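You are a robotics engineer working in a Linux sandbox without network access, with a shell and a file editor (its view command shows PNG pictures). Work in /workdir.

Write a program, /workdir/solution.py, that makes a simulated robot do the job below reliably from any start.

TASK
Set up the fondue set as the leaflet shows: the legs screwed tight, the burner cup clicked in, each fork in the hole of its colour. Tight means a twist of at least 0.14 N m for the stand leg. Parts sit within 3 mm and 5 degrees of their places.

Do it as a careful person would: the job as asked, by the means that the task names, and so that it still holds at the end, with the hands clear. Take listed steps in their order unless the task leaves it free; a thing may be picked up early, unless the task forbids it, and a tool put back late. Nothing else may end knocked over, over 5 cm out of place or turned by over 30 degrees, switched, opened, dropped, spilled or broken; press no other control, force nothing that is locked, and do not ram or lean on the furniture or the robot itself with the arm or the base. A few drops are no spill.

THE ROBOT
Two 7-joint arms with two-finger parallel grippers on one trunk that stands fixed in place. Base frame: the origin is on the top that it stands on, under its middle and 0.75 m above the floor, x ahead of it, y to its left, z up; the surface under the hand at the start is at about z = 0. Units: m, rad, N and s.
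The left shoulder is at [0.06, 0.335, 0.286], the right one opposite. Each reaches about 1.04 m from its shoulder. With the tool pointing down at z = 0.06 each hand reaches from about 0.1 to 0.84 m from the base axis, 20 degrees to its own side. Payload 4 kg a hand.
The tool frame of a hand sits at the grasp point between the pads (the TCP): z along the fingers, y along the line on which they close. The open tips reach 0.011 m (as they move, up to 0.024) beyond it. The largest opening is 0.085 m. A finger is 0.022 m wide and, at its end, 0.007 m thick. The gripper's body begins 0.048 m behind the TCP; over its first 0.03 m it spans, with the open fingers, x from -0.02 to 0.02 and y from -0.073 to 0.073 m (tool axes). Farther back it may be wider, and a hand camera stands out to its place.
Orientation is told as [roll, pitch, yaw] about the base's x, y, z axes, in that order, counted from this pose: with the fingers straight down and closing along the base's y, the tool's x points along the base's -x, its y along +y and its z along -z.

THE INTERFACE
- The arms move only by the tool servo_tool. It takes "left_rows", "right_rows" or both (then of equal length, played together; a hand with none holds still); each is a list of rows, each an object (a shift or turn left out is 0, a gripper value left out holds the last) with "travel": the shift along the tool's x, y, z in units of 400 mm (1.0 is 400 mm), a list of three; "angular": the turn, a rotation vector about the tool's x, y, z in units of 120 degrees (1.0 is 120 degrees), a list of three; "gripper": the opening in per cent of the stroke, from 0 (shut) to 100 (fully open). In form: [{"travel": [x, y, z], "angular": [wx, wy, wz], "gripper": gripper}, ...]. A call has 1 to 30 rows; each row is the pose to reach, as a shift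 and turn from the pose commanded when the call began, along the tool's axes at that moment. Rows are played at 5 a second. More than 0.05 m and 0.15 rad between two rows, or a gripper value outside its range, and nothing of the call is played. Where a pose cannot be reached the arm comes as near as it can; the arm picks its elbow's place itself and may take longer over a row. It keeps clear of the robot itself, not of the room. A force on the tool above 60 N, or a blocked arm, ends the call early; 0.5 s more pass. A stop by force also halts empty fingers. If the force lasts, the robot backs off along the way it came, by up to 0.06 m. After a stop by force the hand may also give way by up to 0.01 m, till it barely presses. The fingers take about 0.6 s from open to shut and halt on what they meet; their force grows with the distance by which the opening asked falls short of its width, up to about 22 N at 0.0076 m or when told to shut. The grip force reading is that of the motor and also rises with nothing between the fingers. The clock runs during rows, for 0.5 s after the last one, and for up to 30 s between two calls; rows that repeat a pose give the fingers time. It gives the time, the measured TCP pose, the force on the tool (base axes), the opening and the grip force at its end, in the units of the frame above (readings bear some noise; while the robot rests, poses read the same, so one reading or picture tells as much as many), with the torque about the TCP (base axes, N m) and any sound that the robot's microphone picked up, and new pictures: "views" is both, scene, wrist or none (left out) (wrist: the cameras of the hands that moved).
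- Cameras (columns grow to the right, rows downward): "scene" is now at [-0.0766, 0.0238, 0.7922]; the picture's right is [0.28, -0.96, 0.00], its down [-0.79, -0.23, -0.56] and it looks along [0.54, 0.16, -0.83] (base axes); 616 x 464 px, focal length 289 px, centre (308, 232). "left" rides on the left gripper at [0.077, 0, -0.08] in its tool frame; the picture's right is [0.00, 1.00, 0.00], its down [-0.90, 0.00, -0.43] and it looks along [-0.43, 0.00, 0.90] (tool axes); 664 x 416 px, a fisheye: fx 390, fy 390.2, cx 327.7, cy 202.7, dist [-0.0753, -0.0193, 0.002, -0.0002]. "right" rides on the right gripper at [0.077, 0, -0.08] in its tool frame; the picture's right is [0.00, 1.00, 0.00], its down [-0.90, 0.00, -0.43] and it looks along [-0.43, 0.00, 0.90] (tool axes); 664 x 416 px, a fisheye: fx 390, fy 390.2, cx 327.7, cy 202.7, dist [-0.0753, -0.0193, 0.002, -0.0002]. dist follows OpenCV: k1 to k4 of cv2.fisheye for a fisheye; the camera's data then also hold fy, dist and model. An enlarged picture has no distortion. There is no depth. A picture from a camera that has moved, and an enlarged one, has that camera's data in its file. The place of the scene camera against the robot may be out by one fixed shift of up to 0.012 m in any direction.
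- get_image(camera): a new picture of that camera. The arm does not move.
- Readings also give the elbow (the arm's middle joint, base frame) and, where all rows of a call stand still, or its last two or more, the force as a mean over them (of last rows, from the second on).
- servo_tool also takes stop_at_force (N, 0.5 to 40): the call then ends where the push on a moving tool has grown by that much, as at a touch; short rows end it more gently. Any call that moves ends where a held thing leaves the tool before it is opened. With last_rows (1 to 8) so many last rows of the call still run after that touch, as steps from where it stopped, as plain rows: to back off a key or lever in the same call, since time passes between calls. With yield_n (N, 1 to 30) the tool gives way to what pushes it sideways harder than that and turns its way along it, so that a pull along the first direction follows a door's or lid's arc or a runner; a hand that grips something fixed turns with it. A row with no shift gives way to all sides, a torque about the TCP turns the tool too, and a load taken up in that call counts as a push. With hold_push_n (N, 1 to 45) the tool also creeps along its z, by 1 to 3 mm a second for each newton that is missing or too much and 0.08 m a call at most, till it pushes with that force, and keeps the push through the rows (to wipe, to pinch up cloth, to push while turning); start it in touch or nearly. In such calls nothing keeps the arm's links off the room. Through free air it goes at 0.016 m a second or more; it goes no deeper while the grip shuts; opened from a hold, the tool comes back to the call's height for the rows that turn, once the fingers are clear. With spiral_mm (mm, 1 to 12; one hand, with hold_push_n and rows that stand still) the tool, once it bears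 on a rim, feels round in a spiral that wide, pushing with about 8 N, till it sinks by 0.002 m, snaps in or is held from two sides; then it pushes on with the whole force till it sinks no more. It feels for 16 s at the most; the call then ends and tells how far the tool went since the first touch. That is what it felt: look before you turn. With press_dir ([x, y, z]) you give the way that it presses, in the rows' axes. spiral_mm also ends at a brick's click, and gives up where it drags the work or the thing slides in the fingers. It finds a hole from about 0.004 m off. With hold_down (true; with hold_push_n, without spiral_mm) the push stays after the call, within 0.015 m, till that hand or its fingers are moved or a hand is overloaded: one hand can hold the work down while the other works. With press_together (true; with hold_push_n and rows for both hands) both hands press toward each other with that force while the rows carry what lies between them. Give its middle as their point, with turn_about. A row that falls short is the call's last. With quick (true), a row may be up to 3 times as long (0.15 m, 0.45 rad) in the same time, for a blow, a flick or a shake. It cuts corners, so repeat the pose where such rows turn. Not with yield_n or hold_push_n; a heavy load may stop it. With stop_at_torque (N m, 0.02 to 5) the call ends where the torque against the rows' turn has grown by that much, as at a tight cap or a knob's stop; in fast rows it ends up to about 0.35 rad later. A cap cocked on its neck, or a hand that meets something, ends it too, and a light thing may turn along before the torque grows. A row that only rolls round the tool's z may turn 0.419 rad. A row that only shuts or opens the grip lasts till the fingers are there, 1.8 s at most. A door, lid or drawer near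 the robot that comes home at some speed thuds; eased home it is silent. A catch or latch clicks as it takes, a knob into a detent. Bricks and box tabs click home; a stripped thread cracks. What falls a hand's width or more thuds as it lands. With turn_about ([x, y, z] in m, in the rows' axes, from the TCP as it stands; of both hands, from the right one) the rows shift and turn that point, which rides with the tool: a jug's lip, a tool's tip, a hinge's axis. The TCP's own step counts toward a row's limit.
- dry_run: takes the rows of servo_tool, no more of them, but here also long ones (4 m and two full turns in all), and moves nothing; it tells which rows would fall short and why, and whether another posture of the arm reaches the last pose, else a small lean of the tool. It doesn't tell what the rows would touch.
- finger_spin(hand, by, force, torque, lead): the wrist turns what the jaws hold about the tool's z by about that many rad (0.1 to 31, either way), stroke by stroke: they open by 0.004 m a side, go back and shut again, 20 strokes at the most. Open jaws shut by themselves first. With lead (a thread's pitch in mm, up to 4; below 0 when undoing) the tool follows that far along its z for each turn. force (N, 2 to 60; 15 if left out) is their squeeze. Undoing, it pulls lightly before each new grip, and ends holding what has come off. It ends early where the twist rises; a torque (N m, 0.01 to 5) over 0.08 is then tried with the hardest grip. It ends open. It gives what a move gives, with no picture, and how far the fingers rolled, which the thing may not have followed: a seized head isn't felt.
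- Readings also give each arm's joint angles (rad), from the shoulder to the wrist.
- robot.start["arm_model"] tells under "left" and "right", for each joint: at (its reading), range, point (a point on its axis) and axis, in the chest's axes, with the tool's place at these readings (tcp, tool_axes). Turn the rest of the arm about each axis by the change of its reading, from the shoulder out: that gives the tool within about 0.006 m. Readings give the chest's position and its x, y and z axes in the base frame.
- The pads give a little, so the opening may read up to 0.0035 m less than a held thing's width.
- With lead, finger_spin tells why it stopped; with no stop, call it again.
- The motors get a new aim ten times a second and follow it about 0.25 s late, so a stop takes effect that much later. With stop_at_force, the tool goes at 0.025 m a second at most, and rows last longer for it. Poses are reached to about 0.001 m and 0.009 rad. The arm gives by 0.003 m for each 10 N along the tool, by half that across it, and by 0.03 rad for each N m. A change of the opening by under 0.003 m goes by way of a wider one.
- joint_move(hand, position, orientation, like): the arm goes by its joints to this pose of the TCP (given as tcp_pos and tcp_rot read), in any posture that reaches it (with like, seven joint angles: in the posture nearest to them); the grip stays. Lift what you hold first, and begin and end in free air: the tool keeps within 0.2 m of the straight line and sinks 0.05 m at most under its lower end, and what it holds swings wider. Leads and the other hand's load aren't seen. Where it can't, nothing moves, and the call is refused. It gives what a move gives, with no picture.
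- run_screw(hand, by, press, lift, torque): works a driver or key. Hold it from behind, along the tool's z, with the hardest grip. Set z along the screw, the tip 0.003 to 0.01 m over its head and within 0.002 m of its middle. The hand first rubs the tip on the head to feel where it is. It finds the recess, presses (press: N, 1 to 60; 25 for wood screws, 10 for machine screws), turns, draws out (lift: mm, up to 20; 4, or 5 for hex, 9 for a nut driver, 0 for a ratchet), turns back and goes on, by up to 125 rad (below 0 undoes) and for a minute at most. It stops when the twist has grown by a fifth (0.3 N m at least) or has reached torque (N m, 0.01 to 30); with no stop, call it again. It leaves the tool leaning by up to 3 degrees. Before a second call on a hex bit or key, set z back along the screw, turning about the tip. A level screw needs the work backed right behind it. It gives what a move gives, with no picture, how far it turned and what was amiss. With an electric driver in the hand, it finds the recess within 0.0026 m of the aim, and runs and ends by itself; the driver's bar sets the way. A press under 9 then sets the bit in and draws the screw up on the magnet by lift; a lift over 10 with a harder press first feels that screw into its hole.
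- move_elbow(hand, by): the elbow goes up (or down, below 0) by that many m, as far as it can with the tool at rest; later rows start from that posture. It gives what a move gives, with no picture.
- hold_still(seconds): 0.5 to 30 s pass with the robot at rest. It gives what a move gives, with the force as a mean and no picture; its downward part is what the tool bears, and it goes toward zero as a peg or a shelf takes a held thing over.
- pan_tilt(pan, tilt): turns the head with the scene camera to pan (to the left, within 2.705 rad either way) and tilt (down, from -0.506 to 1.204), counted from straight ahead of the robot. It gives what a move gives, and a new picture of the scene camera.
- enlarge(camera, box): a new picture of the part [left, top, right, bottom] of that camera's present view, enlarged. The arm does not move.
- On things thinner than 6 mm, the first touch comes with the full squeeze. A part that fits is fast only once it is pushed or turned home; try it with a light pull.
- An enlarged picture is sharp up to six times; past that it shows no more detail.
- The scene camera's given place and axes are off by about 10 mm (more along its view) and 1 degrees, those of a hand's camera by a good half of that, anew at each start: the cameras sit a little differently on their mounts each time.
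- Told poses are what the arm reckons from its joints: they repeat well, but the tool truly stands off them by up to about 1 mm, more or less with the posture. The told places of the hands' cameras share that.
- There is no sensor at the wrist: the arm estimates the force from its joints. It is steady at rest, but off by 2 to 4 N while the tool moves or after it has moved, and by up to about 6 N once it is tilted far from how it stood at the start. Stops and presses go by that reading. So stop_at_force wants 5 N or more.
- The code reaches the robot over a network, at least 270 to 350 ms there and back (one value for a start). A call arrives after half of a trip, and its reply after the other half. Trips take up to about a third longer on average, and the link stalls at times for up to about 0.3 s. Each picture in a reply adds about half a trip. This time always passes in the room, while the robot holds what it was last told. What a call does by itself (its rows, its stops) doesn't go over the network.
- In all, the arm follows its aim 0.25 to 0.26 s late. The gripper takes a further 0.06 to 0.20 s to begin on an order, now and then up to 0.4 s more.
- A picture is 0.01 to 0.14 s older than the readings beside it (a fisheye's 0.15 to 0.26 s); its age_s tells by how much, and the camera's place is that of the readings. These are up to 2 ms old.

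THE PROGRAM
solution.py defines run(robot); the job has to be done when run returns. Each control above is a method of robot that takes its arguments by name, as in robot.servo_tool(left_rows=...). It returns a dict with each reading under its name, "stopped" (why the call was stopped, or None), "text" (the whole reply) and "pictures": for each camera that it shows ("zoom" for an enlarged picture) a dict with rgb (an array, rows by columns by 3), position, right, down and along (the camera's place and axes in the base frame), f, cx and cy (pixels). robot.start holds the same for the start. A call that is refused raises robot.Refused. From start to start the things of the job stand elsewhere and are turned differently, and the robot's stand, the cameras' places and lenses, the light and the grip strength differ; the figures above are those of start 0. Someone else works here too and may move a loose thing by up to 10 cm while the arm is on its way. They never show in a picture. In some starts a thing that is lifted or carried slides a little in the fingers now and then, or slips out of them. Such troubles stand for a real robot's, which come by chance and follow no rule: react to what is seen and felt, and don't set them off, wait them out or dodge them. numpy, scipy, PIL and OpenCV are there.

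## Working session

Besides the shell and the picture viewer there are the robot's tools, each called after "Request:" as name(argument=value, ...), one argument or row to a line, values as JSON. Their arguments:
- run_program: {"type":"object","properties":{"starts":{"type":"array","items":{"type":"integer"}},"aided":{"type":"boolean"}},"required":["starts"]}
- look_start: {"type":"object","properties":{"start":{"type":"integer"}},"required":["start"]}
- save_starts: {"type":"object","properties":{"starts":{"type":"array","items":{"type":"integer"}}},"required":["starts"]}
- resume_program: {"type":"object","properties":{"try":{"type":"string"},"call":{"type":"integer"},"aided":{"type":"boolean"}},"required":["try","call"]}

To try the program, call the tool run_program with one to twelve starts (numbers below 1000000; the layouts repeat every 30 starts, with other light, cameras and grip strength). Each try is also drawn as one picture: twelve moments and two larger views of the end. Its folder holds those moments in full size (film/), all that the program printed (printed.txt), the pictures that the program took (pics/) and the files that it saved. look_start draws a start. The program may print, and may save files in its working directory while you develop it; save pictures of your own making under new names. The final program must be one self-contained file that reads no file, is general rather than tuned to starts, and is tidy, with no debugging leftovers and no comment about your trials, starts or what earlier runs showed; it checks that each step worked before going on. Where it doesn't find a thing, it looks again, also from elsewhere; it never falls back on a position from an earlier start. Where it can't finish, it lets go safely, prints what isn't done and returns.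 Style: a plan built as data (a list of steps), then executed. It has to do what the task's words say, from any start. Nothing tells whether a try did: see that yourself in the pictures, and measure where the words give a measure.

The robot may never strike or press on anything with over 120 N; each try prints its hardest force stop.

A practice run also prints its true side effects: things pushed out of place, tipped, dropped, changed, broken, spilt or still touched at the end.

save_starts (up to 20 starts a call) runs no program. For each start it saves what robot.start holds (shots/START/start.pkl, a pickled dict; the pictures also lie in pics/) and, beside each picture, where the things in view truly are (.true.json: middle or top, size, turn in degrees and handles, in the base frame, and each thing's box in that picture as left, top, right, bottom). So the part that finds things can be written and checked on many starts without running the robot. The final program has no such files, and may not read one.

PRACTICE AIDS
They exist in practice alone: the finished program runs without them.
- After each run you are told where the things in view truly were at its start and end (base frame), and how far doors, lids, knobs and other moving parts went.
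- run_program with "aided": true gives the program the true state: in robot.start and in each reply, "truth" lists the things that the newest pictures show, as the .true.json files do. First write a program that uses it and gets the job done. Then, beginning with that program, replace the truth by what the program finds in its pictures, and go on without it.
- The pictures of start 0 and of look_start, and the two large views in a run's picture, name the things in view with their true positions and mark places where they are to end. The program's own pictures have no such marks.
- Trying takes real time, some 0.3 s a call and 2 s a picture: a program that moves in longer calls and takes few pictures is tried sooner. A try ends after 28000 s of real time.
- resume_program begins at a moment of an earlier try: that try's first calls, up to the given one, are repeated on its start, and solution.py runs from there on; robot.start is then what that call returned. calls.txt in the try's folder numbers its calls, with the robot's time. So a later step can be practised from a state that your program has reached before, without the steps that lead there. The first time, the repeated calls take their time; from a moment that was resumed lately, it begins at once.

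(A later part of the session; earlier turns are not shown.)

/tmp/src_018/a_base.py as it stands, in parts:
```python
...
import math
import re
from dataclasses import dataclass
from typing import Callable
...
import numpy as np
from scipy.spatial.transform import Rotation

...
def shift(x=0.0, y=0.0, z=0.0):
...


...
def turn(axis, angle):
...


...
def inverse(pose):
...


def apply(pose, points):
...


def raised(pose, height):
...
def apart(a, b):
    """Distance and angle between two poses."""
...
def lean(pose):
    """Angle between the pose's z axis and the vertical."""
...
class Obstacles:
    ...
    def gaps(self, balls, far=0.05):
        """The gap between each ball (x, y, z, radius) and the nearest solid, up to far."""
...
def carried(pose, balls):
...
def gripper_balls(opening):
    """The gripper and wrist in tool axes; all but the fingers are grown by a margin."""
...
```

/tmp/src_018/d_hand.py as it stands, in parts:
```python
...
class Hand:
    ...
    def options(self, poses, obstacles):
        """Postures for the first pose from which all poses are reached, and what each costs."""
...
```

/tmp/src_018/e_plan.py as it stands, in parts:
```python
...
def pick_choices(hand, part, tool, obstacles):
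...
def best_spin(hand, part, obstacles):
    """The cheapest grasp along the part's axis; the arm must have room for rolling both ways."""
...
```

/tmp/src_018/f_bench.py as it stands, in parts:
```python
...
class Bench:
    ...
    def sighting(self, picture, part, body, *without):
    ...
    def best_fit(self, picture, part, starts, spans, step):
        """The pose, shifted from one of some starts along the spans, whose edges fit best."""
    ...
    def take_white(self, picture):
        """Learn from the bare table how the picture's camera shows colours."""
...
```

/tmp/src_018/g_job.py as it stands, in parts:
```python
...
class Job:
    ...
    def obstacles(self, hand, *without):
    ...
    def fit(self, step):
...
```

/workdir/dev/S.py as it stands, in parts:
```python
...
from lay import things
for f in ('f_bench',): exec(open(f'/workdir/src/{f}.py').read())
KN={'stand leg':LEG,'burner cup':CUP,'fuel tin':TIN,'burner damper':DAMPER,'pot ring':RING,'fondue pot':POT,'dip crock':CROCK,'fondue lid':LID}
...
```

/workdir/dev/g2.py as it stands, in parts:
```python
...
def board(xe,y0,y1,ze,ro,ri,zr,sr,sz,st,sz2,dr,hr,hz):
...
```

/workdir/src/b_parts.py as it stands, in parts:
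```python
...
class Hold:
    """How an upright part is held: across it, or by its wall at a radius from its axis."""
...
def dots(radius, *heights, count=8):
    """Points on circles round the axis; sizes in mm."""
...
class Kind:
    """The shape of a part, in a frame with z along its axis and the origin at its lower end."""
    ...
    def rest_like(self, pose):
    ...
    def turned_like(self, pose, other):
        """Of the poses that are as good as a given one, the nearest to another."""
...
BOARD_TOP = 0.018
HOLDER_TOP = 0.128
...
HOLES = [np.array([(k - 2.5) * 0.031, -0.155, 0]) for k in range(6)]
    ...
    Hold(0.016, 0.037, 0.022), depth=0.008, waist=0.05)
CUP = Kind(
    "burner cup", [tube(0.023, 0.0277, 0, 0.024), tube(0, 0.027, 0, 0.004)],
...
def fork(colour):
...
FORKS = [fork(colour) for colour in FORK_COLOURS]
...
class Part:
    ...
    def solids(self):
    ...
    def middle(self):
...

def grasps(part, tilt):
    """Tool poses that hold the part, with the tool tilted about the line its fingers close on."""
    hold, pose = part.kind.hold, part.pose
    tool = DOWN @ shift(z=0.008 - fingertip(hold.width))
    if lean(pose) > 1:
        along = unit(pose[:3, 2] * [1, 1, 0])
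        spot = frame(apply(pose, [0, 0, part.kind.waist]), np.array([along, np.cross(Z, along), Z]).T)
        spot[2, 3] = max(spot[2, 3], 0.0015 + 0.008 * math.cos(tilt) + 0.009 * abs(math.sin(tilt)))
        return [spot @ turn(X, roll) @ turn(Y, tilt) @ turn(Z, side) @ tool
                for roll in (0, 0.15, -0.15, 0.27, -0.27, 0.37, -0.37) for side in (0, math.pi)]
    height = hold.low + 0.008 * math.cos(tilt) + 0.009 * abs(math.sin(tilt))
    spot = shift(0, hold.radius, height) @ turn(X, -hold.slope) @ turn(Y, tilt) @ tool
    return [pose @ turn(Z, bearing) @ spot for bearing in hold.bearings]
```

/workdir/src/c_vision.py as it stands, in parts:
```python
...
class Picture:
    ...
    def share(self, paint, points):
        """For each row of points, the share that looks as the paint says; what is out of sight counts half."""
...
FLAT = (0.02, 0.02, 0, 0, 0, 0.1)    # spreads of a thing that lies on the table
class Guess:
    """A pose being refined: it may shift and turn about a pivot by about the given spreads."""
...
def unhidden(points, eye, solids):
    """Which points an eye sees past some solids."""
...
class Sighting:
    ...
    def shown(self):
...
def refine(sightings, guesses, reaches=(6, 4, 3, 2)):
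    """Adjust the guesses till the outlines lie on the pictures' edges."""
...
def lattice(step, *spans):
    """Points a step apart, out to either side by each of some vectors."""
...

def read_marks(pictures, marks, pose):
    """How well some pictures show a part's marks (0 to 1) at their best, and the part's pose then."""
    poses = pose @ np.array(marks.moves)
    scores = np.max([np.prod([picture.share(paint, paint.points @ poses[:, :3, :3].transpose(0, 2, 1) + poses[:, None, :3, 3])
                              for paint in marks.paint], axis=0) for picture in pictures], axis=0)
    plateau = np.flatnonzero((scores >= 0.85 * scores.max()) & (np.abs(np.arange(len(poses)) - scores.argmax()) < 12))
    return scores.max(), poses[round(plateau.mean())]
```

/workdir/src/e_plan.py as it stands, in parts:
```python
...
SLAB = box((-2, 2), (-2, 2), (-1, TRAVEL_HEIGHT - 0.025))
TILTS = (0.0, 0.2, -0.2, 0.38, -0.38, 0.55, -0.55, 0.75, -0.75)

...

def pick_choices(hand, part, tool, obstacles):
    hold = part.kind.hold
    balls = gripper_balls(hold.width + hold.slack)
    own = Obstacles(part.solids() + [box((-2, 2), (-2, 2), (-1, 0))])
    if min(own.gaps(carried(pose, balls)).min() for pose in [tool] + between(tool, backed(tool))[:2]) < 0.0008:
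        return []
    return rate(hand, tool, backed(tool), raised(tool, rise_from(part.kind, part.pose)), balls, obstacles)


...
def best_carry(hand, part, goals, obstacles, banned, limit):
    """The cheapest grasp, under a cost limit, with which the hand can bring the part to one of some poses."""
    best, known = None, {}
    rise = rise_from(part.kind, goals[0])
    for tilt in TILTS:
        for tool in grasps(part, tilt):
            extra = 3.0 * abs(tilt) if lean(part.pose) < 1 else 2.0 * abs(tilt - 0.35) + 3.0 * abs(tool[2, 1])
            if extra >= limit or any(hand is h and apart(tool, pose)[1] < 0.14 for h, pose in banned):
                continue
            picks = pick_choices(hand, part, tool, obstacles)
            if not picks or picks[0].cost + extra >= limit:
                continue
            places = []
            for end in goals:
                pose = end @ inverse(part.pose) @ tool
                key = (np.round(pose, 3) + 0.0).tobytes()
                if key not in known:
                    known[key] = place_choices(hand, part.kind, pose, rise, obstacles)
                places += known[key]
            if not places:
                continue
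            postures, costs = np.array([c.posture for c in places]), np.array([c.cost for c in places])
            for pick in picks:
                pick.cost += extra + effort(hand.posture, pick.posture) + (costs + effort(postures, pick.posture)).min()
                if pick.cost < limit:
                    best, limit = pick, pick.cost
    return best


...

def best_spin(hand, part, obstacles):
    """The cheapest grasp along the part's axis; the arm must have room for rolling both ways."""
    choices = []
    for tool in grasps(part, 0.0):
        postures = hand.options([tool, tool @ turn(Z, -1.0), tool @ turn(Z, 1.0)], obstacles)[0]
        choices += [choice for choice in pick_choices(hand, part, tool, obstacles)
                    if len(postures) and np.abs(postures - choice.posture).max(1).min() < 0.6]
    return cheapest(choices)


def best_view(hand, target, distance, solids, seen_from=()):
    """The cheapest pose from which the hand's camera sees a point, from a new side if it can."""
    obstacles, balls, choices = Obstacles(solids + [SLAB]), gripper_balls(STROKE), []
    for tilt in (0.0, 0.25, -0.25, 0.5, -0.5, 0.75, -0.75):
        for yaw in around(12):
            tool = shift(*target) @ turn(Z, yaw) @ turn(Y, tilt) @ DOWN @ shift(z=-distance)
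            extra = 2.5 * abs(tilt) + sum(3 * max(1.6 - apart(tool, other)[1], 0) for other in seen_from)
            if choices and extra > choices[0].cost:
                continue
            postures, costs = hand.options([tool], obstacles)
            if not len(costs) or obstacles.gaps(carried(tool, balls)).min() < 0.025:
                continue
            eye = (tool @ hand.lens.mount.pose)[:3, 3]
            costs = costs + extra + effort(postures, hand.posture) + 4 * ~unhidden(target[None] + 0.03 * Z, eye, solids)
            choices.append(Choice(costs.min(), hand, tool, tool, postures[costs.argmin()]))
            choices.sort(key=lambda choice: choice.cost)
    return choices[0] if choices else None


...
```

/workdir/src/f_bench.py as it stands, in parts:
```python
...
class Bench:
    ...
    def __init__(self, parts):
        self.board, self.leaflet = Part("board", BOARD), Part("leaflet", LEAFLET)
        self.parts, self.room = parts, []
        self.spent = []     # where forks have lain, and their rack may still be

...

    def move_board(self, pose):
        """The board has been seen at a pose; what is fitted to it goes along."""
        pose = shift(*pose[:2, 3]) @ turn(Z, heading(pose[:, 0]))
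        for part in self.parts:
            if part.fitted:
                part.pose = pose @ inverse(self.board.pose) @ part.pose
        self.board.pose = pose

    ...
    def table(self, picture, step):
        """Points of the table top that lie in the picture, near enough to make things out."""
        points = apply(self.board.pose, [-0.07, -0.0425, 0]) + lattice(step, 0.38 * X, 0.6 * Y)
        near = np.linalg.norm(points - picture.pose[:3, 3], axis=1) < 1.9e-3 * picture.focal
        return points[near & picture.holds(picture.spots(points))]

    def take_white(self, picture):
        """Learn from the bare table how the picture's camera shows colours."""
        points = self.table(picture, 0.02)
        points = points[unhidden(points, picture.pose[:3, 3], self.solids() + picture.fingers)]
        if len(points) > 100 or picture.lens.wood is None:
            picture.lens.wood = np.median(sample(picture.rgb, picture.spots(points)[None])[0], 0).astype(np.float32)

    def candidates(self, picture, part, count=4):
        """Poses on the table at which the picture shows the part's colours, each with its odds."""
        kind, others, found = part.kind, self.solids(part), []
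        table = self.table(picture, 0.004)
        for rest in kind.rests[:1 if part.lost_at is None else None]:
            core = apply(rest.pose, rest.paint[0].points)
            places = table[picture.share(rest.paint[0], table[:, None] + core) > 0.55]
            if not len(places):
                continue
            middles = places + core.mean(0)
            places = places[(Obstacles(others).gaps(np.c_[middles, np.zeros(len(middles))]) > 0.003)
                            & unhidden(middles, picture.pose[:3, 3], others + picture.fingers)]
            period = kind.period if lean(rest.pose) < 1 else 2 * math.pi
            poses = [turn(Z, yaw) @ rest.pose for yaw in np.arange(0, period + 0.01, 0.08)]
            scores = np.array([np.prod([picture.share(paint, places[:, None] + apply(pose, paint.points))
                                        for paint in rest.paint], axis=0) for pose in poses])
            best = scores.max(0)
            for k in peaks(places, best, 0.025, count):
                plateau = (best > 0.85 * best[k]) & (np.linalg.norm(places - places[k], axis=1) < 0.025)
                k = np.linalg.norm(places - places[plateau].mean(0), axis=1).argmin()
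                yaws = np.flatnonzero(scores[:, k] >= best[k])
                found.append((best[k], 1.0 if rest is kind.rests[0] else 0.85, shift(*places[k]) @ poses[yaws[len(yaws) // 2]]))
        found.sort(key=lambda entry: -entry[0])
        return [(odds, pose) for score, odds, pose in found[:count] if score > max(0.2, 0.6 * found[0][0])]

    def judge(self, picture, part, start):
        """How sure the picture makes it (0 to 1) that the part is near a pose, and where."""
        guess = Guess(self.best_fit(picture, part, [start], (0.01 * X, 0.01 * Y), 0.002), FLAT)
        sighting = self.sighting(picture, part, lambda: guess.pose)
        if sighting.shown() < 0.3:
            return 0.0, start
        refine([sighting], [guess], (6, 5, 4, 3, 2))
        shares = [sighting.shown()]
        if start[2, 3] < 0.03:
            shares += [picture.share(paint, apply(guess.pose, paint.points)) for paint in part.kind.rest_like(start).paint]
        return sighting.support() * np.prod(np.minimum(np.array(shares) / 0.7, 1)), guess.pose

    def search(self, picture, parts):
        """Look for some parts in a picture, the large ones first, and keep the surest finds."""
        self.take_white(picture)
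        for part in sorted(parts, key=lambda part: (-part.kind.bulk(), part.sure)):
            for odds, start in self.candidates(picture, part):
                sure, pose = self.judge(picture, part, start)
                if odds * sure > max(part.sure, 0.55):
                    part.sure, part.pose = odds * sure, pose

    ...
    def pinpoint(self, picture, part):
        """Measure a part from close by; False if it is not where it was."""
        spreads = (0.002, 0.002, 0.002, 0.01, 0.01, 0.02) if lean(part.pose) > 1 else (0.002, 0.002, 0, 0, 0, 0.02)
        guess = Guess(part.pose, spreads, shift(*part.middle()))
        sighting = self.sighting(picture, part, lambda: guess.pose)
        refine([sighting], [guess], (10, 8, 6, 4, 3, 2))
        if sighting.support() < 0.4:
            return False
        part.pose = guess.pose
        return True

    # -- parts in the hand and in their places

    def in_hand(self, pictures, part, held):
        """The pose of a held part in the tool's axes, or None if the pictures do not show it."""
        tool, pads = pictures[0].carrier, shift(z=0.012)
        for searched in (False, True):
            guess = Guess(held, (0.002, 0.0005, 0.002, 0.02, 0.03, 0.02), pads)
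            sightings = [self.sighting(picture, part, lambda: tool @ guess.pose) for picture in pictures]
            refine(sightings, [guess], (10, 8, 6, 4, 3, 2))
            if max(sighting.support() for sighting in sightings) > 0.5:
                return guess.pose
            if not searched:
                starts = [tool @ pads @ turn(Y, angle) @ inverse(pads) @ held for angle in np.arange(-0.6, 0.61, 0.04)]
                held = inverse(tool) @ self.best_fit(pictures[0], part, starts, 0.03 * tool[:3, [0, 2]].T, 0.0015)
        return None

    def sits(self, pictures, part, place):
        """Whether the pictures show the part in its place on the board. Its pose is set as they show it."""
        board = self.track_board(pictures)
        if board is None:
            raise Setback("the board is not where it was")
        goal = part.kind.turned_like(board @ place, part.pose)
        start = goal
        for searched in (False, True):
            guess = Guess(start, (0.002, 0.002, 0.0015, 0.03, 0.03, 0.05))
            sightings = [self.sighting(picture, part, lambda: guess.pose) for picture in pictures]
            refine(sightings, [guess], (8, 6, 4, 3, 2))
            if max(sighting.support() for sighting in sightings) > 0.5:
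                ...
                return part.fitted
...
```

```bash
cd /workdir; cat > dev/ed.py <<'E'
def sub(f,a,b,n=1):
    f='/workdir/src/'+f; s=open(f).read(); assert s.count(a)>=1,(f,a)
    if n==1: assert s.count(a)==1,(f,a,s.count(a))
    open(f,'w').write(s.replace(a,b))
def cut(f,a,b,new):
    "replace from the start of a up to (not including) b"
    f='/workdir/src/'+f; s=open(f).read(); assert s.count(a)==1,(f,a,s.count(a)); i=s.index(a); j=s.index(b,i+1) if b else len(s)
    open(f,'w').write(s[:i]+new+s[j:])
A,O,B,C,D,E,F,G,H='a_base.py a2_outline.py b_parts.py c_vision.py d_hand.py e_plan.py f_bench.py g_job.py h_run.py'.split()
E
cd dev; python3 - <<'EOF'
from ed import *
# --- holds are passed explicitly
sub(B,'''def grasps(part, tilt):
    """Tool poses that hold the part, with the tool tilted about the line its fingers close on."""
    hold, pose = part.kind.hold, part.pose
''','''def grasps(part, hold, tilt):
    """Tool poses that hold the part, with the tool tilted about the line its fingers close on."""
    pose = part.pose
''')
sub(B,'''CUP = Kind(''','''FOOT = Hold(0.0255, 0.002, 0.014)     # the leg by its wide foot, where the fingers have the most leverage
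CUP = Kind(''')
sub(E,'''def pick_choices(hand, part, tool, obstacles):
    hold = part.kind.hold
''','''def pick_choices(hand, part, hold, tool, obstacles):
''')
sub(E,'''        for tool in grasps(part, tilt):
            extra = 3.0 * abs(tilt) if lean(part.pose) < 1 else 2.0 * abs(tilt - 0.35) + 3.0 * abs(tool[2, 1])
''','''        for tool in grasps(part, part.kind.hold, tilt):
            extra = 3.0 * abs(tilt)
            if lean(part.pose) > 1:     # best held so that the camera looks down along it once it is upright
                extra = 2.0 * abs(tilt - 0.35) + 3.0 * abs(tool[2, 1]) + 3.0 * (tool[:3, 0] @ part.pose[:3, 2] < 0)
''')
sub(E,'picks = pick_choices(hand, part, tool, obstacles)','picks = pick_choices(hand, part, part.kind.hold, tool, obstacles)')
cut(E,'def best_spin(','def best_view','''def spin_choices(hand, part, obstacles):
    """Grasps along the part's axis, in which the arm has room for rolling both ways."""
    choices = []
    for tool in grasps(part, part.kind.hold, 0.0):
        postures = hand.options([tool, tool @ turn(Z, -1.0), tool @ turn(Z, 1.0)], obstacles)[0]
        choices += [choice for choice in pick_choices(hand, part, part.kind.hold, tool, obstacles)
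                    if len(postures) and np.abs(postures - choice.posture).max(1).min() < 0.6]
    return choices


def nip_choices(hand, part, obstacles):
    """Slanting grasps of a leg's foot, in which the hand has room to swing round the leg."""
    choices, balls = [], gripper_balls(FOOT.width + FOOT.slack)
    for tilt in (0.55, -0.55, 0.75, -0.75):
        for tool in grasps(part, FOOT, tilt):
            swung = [part.pose @ turn(Z, -k * NIP) @ inverse(part.pose) @ tool for k in (0.5, 1)]
            if all(obstacles.gaps(carried(pose, balls)).min() > 0.001 for pose in swung):
                postures = hand.options([tool, *swung], obstacles)[0]
                choices += [choice for choice in pick_choices(hand, part, FOOT, tool, obstacles)
                            if len(postures) and np.abs(postures - choice.posture).max(1).min() < 0.4]
    return choices


''')
sub(E,'''TILTS = (0.0''','''NIP = 0.45              # how far the hand swings round a leg to tighten it
TILTS = (0.0''')

# --- bench
cut(F,'    def judge(','    def search','''    def fit(self, pictures, part, start, spreads, reach, pivot=None):
        """Lay a part's outline on some pictures. Returns how well it fits (0 to 1), and the part's pose."""
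        guess = Guess(start, spreads, pivot)
        sightings = [self.sighting(picture, part, lambda: guess.pose) for picture in pictures]
        refine(sightings, [guess], [*range(reach, 4, -2), 4, 3, 2])
        return max(sighting.support() for sighting in sightings), guess.pose

    def judge(self, picture, part, start):
        """How sure the picture makes it (0 to 1) that the part is near a pose, and where."""
        pose = self.best_fit(picture, part, [start], (0.01 * X, 0.01 * Y), 0.002)
        shares = [self.sighting(picture, part, lambda: pose).shown()]
        if shares[0] < 0.3:
            return 0.0, start
        support, pose = self.fit([picture], part, pose, FLAT, 7)
        if part.kind.marks and support > 0.3:
            if (marked := read_marks([picture], part.kind.marks, pose)) is None:
                shares.append(0.55)
            else:
                support, pose = self.fit([picture], part, marked, FLAT, 7)
        if start[2, 3] < 0.03:
            shares += [picture.share(paint, apply(pose, paint.points)) for paint in part.kind.rest_like(start).paint]
        return support * np.prod(np.minimum(np.array(shares) / 0.7, 1)), pose

''')
cut(F,'        guess = Guess(part.pose, spreads, shift(*part.middle()))','    # -- parts in the hand','''        support, pose = self.fit([picture], part, part.pose, spreads, 10, shift(*part.middle()))
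        if support > 0.4:
            part.pose = pose
        return support > 0.4

''')
cut(F,'        tool, pads = pictures[0].carrier','    def sits','''        pads, start = pictures[0].carrier @ shift(z=0.012), pictures[0].carrier @ held
        for searched in (False, True):
            support, pose = self.fit(pictures, part, start, (0.002, 0.0005, 0.002, 0.02, 0.03, 0.02), 10, pads)
            if support > 0.5:
                return inverse(pictures[0].carrier) @ pose
            if not searched:
                starts = [pads @ turn(Y, angle) @ inverse(pads) @ start for angle in np.arange(-0.6, 0.61, 0.04)]
                start = self.best_fit(pictures[0], part, starts, 0.03 * pads[:3, [0, 2]].T, 0.0015)
        return None

''')
cut(F,'        goal = part.kind.turned_like(board @ place, part.pose)',None,'''        kind, spreads = part.kind, (0.002, 0.002, 0.0015, 0.03, 0.03, 0.05)
        start = goal = kind.turned_like(board @ place, part.pose)
        part.fitted = False
        for searched in (False, True):
            support, pose = self.fit(pictures, part, start, spreads, 8)
            if support > 0.5 and kind.marks and kind.period:
                if (marked := read_marks(pictures, kind.marks, pose)) is None:
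                    return False
                support, pose = self.fit(pictures, part, marked, spreads, 8)
            if support > 0.5:
                distance, angle = apart(pose, kind.turned_like(goal, pose))
                part.sure, part.fitted = 1.0, distance < 0.003 and angle < 0.06
                part.pose = kind.turned_like(self.board.pose @ place, goal) if part.fitted else pose
                break
            if not searched:
                starts = [raised(goal, height) @ turn(Z, yaw) for height in (0, 0.005, 0.01, 0.015)
                          for yaw in (np.arange(-0.3, 0.31, 0.06) if kind.period else [0])]
                start = self.best_fit(pictures[0], part, starts, (0.015 * X, 0.015 * Y), 0.0015)
        return part.fitted
''')
sub(F,'''        points = apply(self.board.pose, [-0.07, -0.0425, 0]) + lattice(step, 0.38 * X, 0.6 * Y)
''','''        points = apply(self.board.pose, [-0.07, -0.0425, 0]) + lattice(step, 0.38 * X, 0.6 * Y)
        on_board = (np.abs(apply(inverse(self.board.pose), points)[:, :2] - [0, -0.0425]) < [0.108, 0.142]).all(1)
        points[on_board, 2] = BOARD_TOP
''')
sub(F,'"""Points of the table top that lie in the picture, near enough to make things out."""','"""Points of the table top and the board that lie in the picture, near enough to make things out."""')
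sub(F,'''        points = points[unhidden(points, picture.pose[:3, 3], self.solids() + picture.fingers)]
''','''        points = points[(points[:, 2] < 0.01) & unhidden(points, picture.pose[:3, 3], self.solids() + picture.fingers)]
''')
sub(F,'''        table = self.table(picture, 0.004)
''','''        table = self.table(picture, 0.004)
        if part.lost_at is None:
            table = table[table[:, 2] < 0.01]
''')
sub(F,'''        if start[2, 3] < 0.03:''','''        if start[2, 3] < 0.04:''')
sub(F,'''    def move_board(self''','''    def read_holes(self, pictures):
        """Tell by the holes' colours which fork goes where; False if the pictures leave it in doubt."""
        for picture in pictures:
            self.take_white(picture)
        discs = apply(self.board.pose, np.array(HOLES)[:, None] + dots(10, 1000 * HOLDER_TOP, count=16))
        shares = np.max([[picture.share(fork.rests[0].paint[0], discs) for fork in FORKS] for picture in pictures], axis=0)
        forks, holes = linear_sum_assignment(shares, maximize=True)
        self.holes = {FORKS[k]: HOLES[hole] for k, hole in zip(forks, holes)}
        return np.sort(shares[forks, holes])[1] > 0.6

    def move_board(self''')
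sub(F,'''        self.spent = []     # where''','''        self.holes = {}     # for each kind of fork, the place of its hole on the board
        self.spent = []     # where''')
sub(A,'from scipy.spatial','from scipy.optimize import linear_sum_assignment\nfrom scipy.spatial')
sub(A,'import re\nfrom dataclasses import dataclass','from dataclasses import dataclass')
cut(C,'def read_marks',None,'''def read_marks(pictures, marks, pose):
    """The part's pose, moved so that its marks fit; None if the pictures do not show them."""
    poses = pose @ np.array(marks.moves)
    turned_back = poses[:, :3, :3].transpose(0, 2, 1)
    scores = np.max([np.prod([picture.share(paint, paint.points @ turned_back + poses[:, None, :3, 3])
                              for paint in marks.paint], axis=0) for picture in pictures], axis=0)
    plateau = (scores >= 0.85 * scores.max()) & (np.abs(np.arange(len(poses)) - scores.argmax()) < 12)
    return poses[round(np.flatnonzero(plateau).mean())] if scores.max() > 0.58 else None
''')
EOF
grep -n "best_spin\|grasps(\|pick_choices\|twist_reached\|TIGHT\|TWIST" /workdir/src/*.py /workdir/dev/t3.py /workdir/dev/mock.py; cat mock.py t3.py
```

```text
/workdir/src/b_parts.py:224:def grasps(part, hold, tilt):
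/workdir/src/e_plan.py:51:def pick_choices(hand, part, hold, tool, obstacles):
/workdir/src/e_plan.py:75:        for tool in grasps(part, part.kind.hold, tilt):
/workdir/src/e_plan.py:81:            picks = pick_choices(hand, part, part.kind.hold, tool, obstacles)
/workdir/src/e_plan.py:114:    for tool in grasps(part, part.kind.hold, 0.0):
/workdir/src/e_plan.py:116:        choices += [choice for choice in pick_choices(hand, part, part.kind.hold, tool, obstacles)
/workdir/src/e_plan.py:125:        for tool in grasps(part, FOOT, tilt):
/workdir/src/e_plan.py:129:                choices += [choice for choice in pick_choices(hand, part, FOOT, tool, obstacles)
/workdir/src/g_job.py:23:TIGHT = 0.16        # N m; what the task asks for, and a margin
/workdir/src/g_job.py:24:TWIST = 0.24        # N m; what the fingers try for
/workdir/src/g_job.py:29:def twist_reached(reason):
/workdir/src/g_job.py:32:        return TWIST
/workdir/src/g_job.py:197:            if distance > 0.01 or angle > 0.1 or not pick_choices(hand, part, part.pose @ grasp, self.obstacles(hand, part)):
/workdir/src/g_job.py:387:        hand = self.reach(part, lambda: cheapest(filter(None, [best_spin(hand, part, self.obstacles(hand, part))
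/workdir/src/g_job.py:390:            reply = self.link.call("finger_spin", hand=hand.name, by=31, force=22, torque=TWIST, lead=1000 * THREAD_PITCH)
/workdir/src/g_job.py:394:        if twist_reached(reply["stopped"]) < TIGHT:
import pickle,numpy as np,copy
from scipy.spatial.transform import Rotation
class Mock:
    class Refused(Exception): pass
    def __init__(s,G,start,truth=()):
        s.G=G; s.start=start; s.r={k:v for k,v in start.items()}; s.truth=list(truth); s.t=0; s.n=0
        s.arms={h:G['Arm'](start['arm_model'][h],np.array([0,0,.2858])) for h in ('left','right')}
        s.q={h:np.array(start[h+'_joint angles']) for h in s.arms}; s.op={h:start[h+'_opening'] for h in s.arms}
    def tool(s,h): return s.arms[h].forward(s.q[h][None])[2][0]
    def reply(s,stopped=None,text=''):
        r=dict(s.r); r.pop('arm_model',None); s.n+=1; s.t+=0.85
        for h in s.arms:
            T=s.tool(h); r[h+'_tcp_pos']=T[:3,3].tolist(); r[h+'_tcp_rot']=Rotation.from_matrix((T@s.G['DOWN'])[:3,:3]).as_euler('xyz').tolist(); r[h+'_joint angles']=s.q[h].tolist(); r[h+'_opening']=s.op[h]
        r.update(stopped=stopped,text=text,clock=round(s.t,1)); return r
    def servo_tool(s,left_rows=None,right_rows=None,**k):
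        text=''
        for h,rows in (('left',left_rows),('right',right_rows)):
            if not rows: continue
            assert len(rows)<=30; T=s.tool(h); last=np.zeros(6)
            for row in rows:
                v=np.r_[np.array(row.get('travel',[0,0,0]))*.4,np.array(row.get('angular',[0,0,0]))*2.0944]
                assert np.linalg.norm((v-last)[:3])<=0.05 and np.linalg.norm((v-last)[3:])<=0.42
                s.t+=max(0.2,np.linalg.norm((v-last)[:3])/0.025 if 'stop_at_force' in k else 0); last=v
                q=s.arms[h].settle(s.q[h],T@s.G['twist'](v))
                if s.arms[h].slack(q).min()<0: text='out of reach'; break
                s.q[h]=q
                if 'gripper' in row: s.op[h]=row['gripper']*.00085; s.t+=0.5
        return s.reply(text=text)
    def joint_move(s,hand,position,orientation,like):
        T=s.G['frame'](position,Rotation.from_euler('xyz',orientation).as_matrix())@s.G['DOWN']
        q=s.arms[hand].settle(np.array(like),T); s.t+=0.8+np.abs(q-s.q[hand]).max()/0.33; s.q[hand]=q; return s.reply()
    def pic(s,cam):
        p=dict(rgb=np.zeros((8,8,3),np.uint8),position=np.array([0,0,.8]),right=np.array([0,-1.,0]),down=np.array([-1.,0,0]),along=np.array([0,0,-1.]),f=300,cx=300,cy=200)
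        s.t+=2.5; return dict(stopped=None,text='',pictures={cam:p},truth=s.truth)
    def get_image(s,camera): return s.pic(camera)
    def enlarge(s,camera,box): return s.pic('zoom')
    def pan_tilt(s,pan,tilt): r=s.reply(); r.update(s.pic('scene')); return r
    def finger_spin(s,**k): s.t+=120; return s.reply('the twist at the wrist rose to the torque asked for')
# kinematic run with vision stubbed by truth
import os,sys,time,pickle; os.environ['OUTTXT']='/tmp/out%s.txt'%sys.argv[1]; os.environ['CALLS']='/tmp/calls.pk'; os.environ['CASES']='/tmp/cases.pk'
sys.path.insert(0,'/workdir/dev'); from mock import Mock; from lay import things
exec(open('/workdir/solution.py').read())
KN={'stand leg':LEG,'burner cup':CUP,'fuel tin':TIN,'burner damper':DAMPER,'pot ring':RING,'fondue pot':POT,'dip crock':CROCK,'fondue lid':LID}
src=open('/workdir/dev/S.py').read(); exec(src[src.index('def truth_pose'):src.index('STARTS')])
class M(Mock):
    def finger_spin(s,**k): s.t+=120; r=s.reply('rose to the torque',''); r['fingers rolled']=25; return r
    def servo_tool(s,**k):
        job=JOB[0]; h='left' if 'left_rows' in k else 'right'; rows=k[h+'_rows']
        if k.get('stop_at_force')==TOUCH:
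            n=len(rows); step=np.linalg.norm(rows[0]['travel'])*.4; k[h+'_rows']=rows[:n-round(.006/step)]
        r=Mock.servo_tool(s,**k); r['heard']='snap'
        if rows[-1].get('gripper')==0: s.op[h]=r[h+'_opening']=CUR[0].kind.hold.width
        return r
CUR=[None]; _r=Job.reach
def reach(self,part,choose): CUR[0]=part; return _r(self,part,choose)
Job.reach=reach
def fb(self,pic):
    t=[t for t in T if t['name']=='fondue base'][0]; self.board.pose=shift(t['centre'][0],t['centre'][1]+.0425); self.room=room(self.board.pose); self.leaflet.pose=self.board.pose@shift(.13,-.03); return True
def search(self,pic,parts):
    L=[truth_pose(t) for t in T if t['name'] in KN or 'fondue fork' in t['name']]
    for p in self.parts:
        m=[x for x in L if x[0] is p.kind]
        if p.pose is None:
            if m: p.pose=m[0][1]; p.sure=1
            else: p.pose=shift(.3,5+len(p.name)); p.sure=1; P('missing',p.name)
        if m: L[:]=[x for x in L if x is not m[0]]
def sits(self,pics,part,place): part.fitted=True; part.pose=part.kind.turned_like(self.board.pose@place,part.pose); return True
Bench.calibrate=lambda s,p:True; Bench.search=search; Bench.review=lambda *a:None; Bench.pinpoint=lambda *a:True
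Bench.in_hand=lambda s,p,part,held:held; Bench.track_board=lambda s,p:s.board.pose; Bench.sits=sits
for s in map(int,sys.argv[2:]):
    T=things(s); start=pickle.load(open(f'/workdir/shots/{s}/start.pkl','rb')); m=M(globals(),start); t0=time.process_time(); P('#### start',s)
    builtins.print('start',s,len(T),end=': '); run(m); builtins.print('   t %.0f calls %d cpu %.0f'%(m.t,m.n,time.process_time()-t0),flush=True)
```

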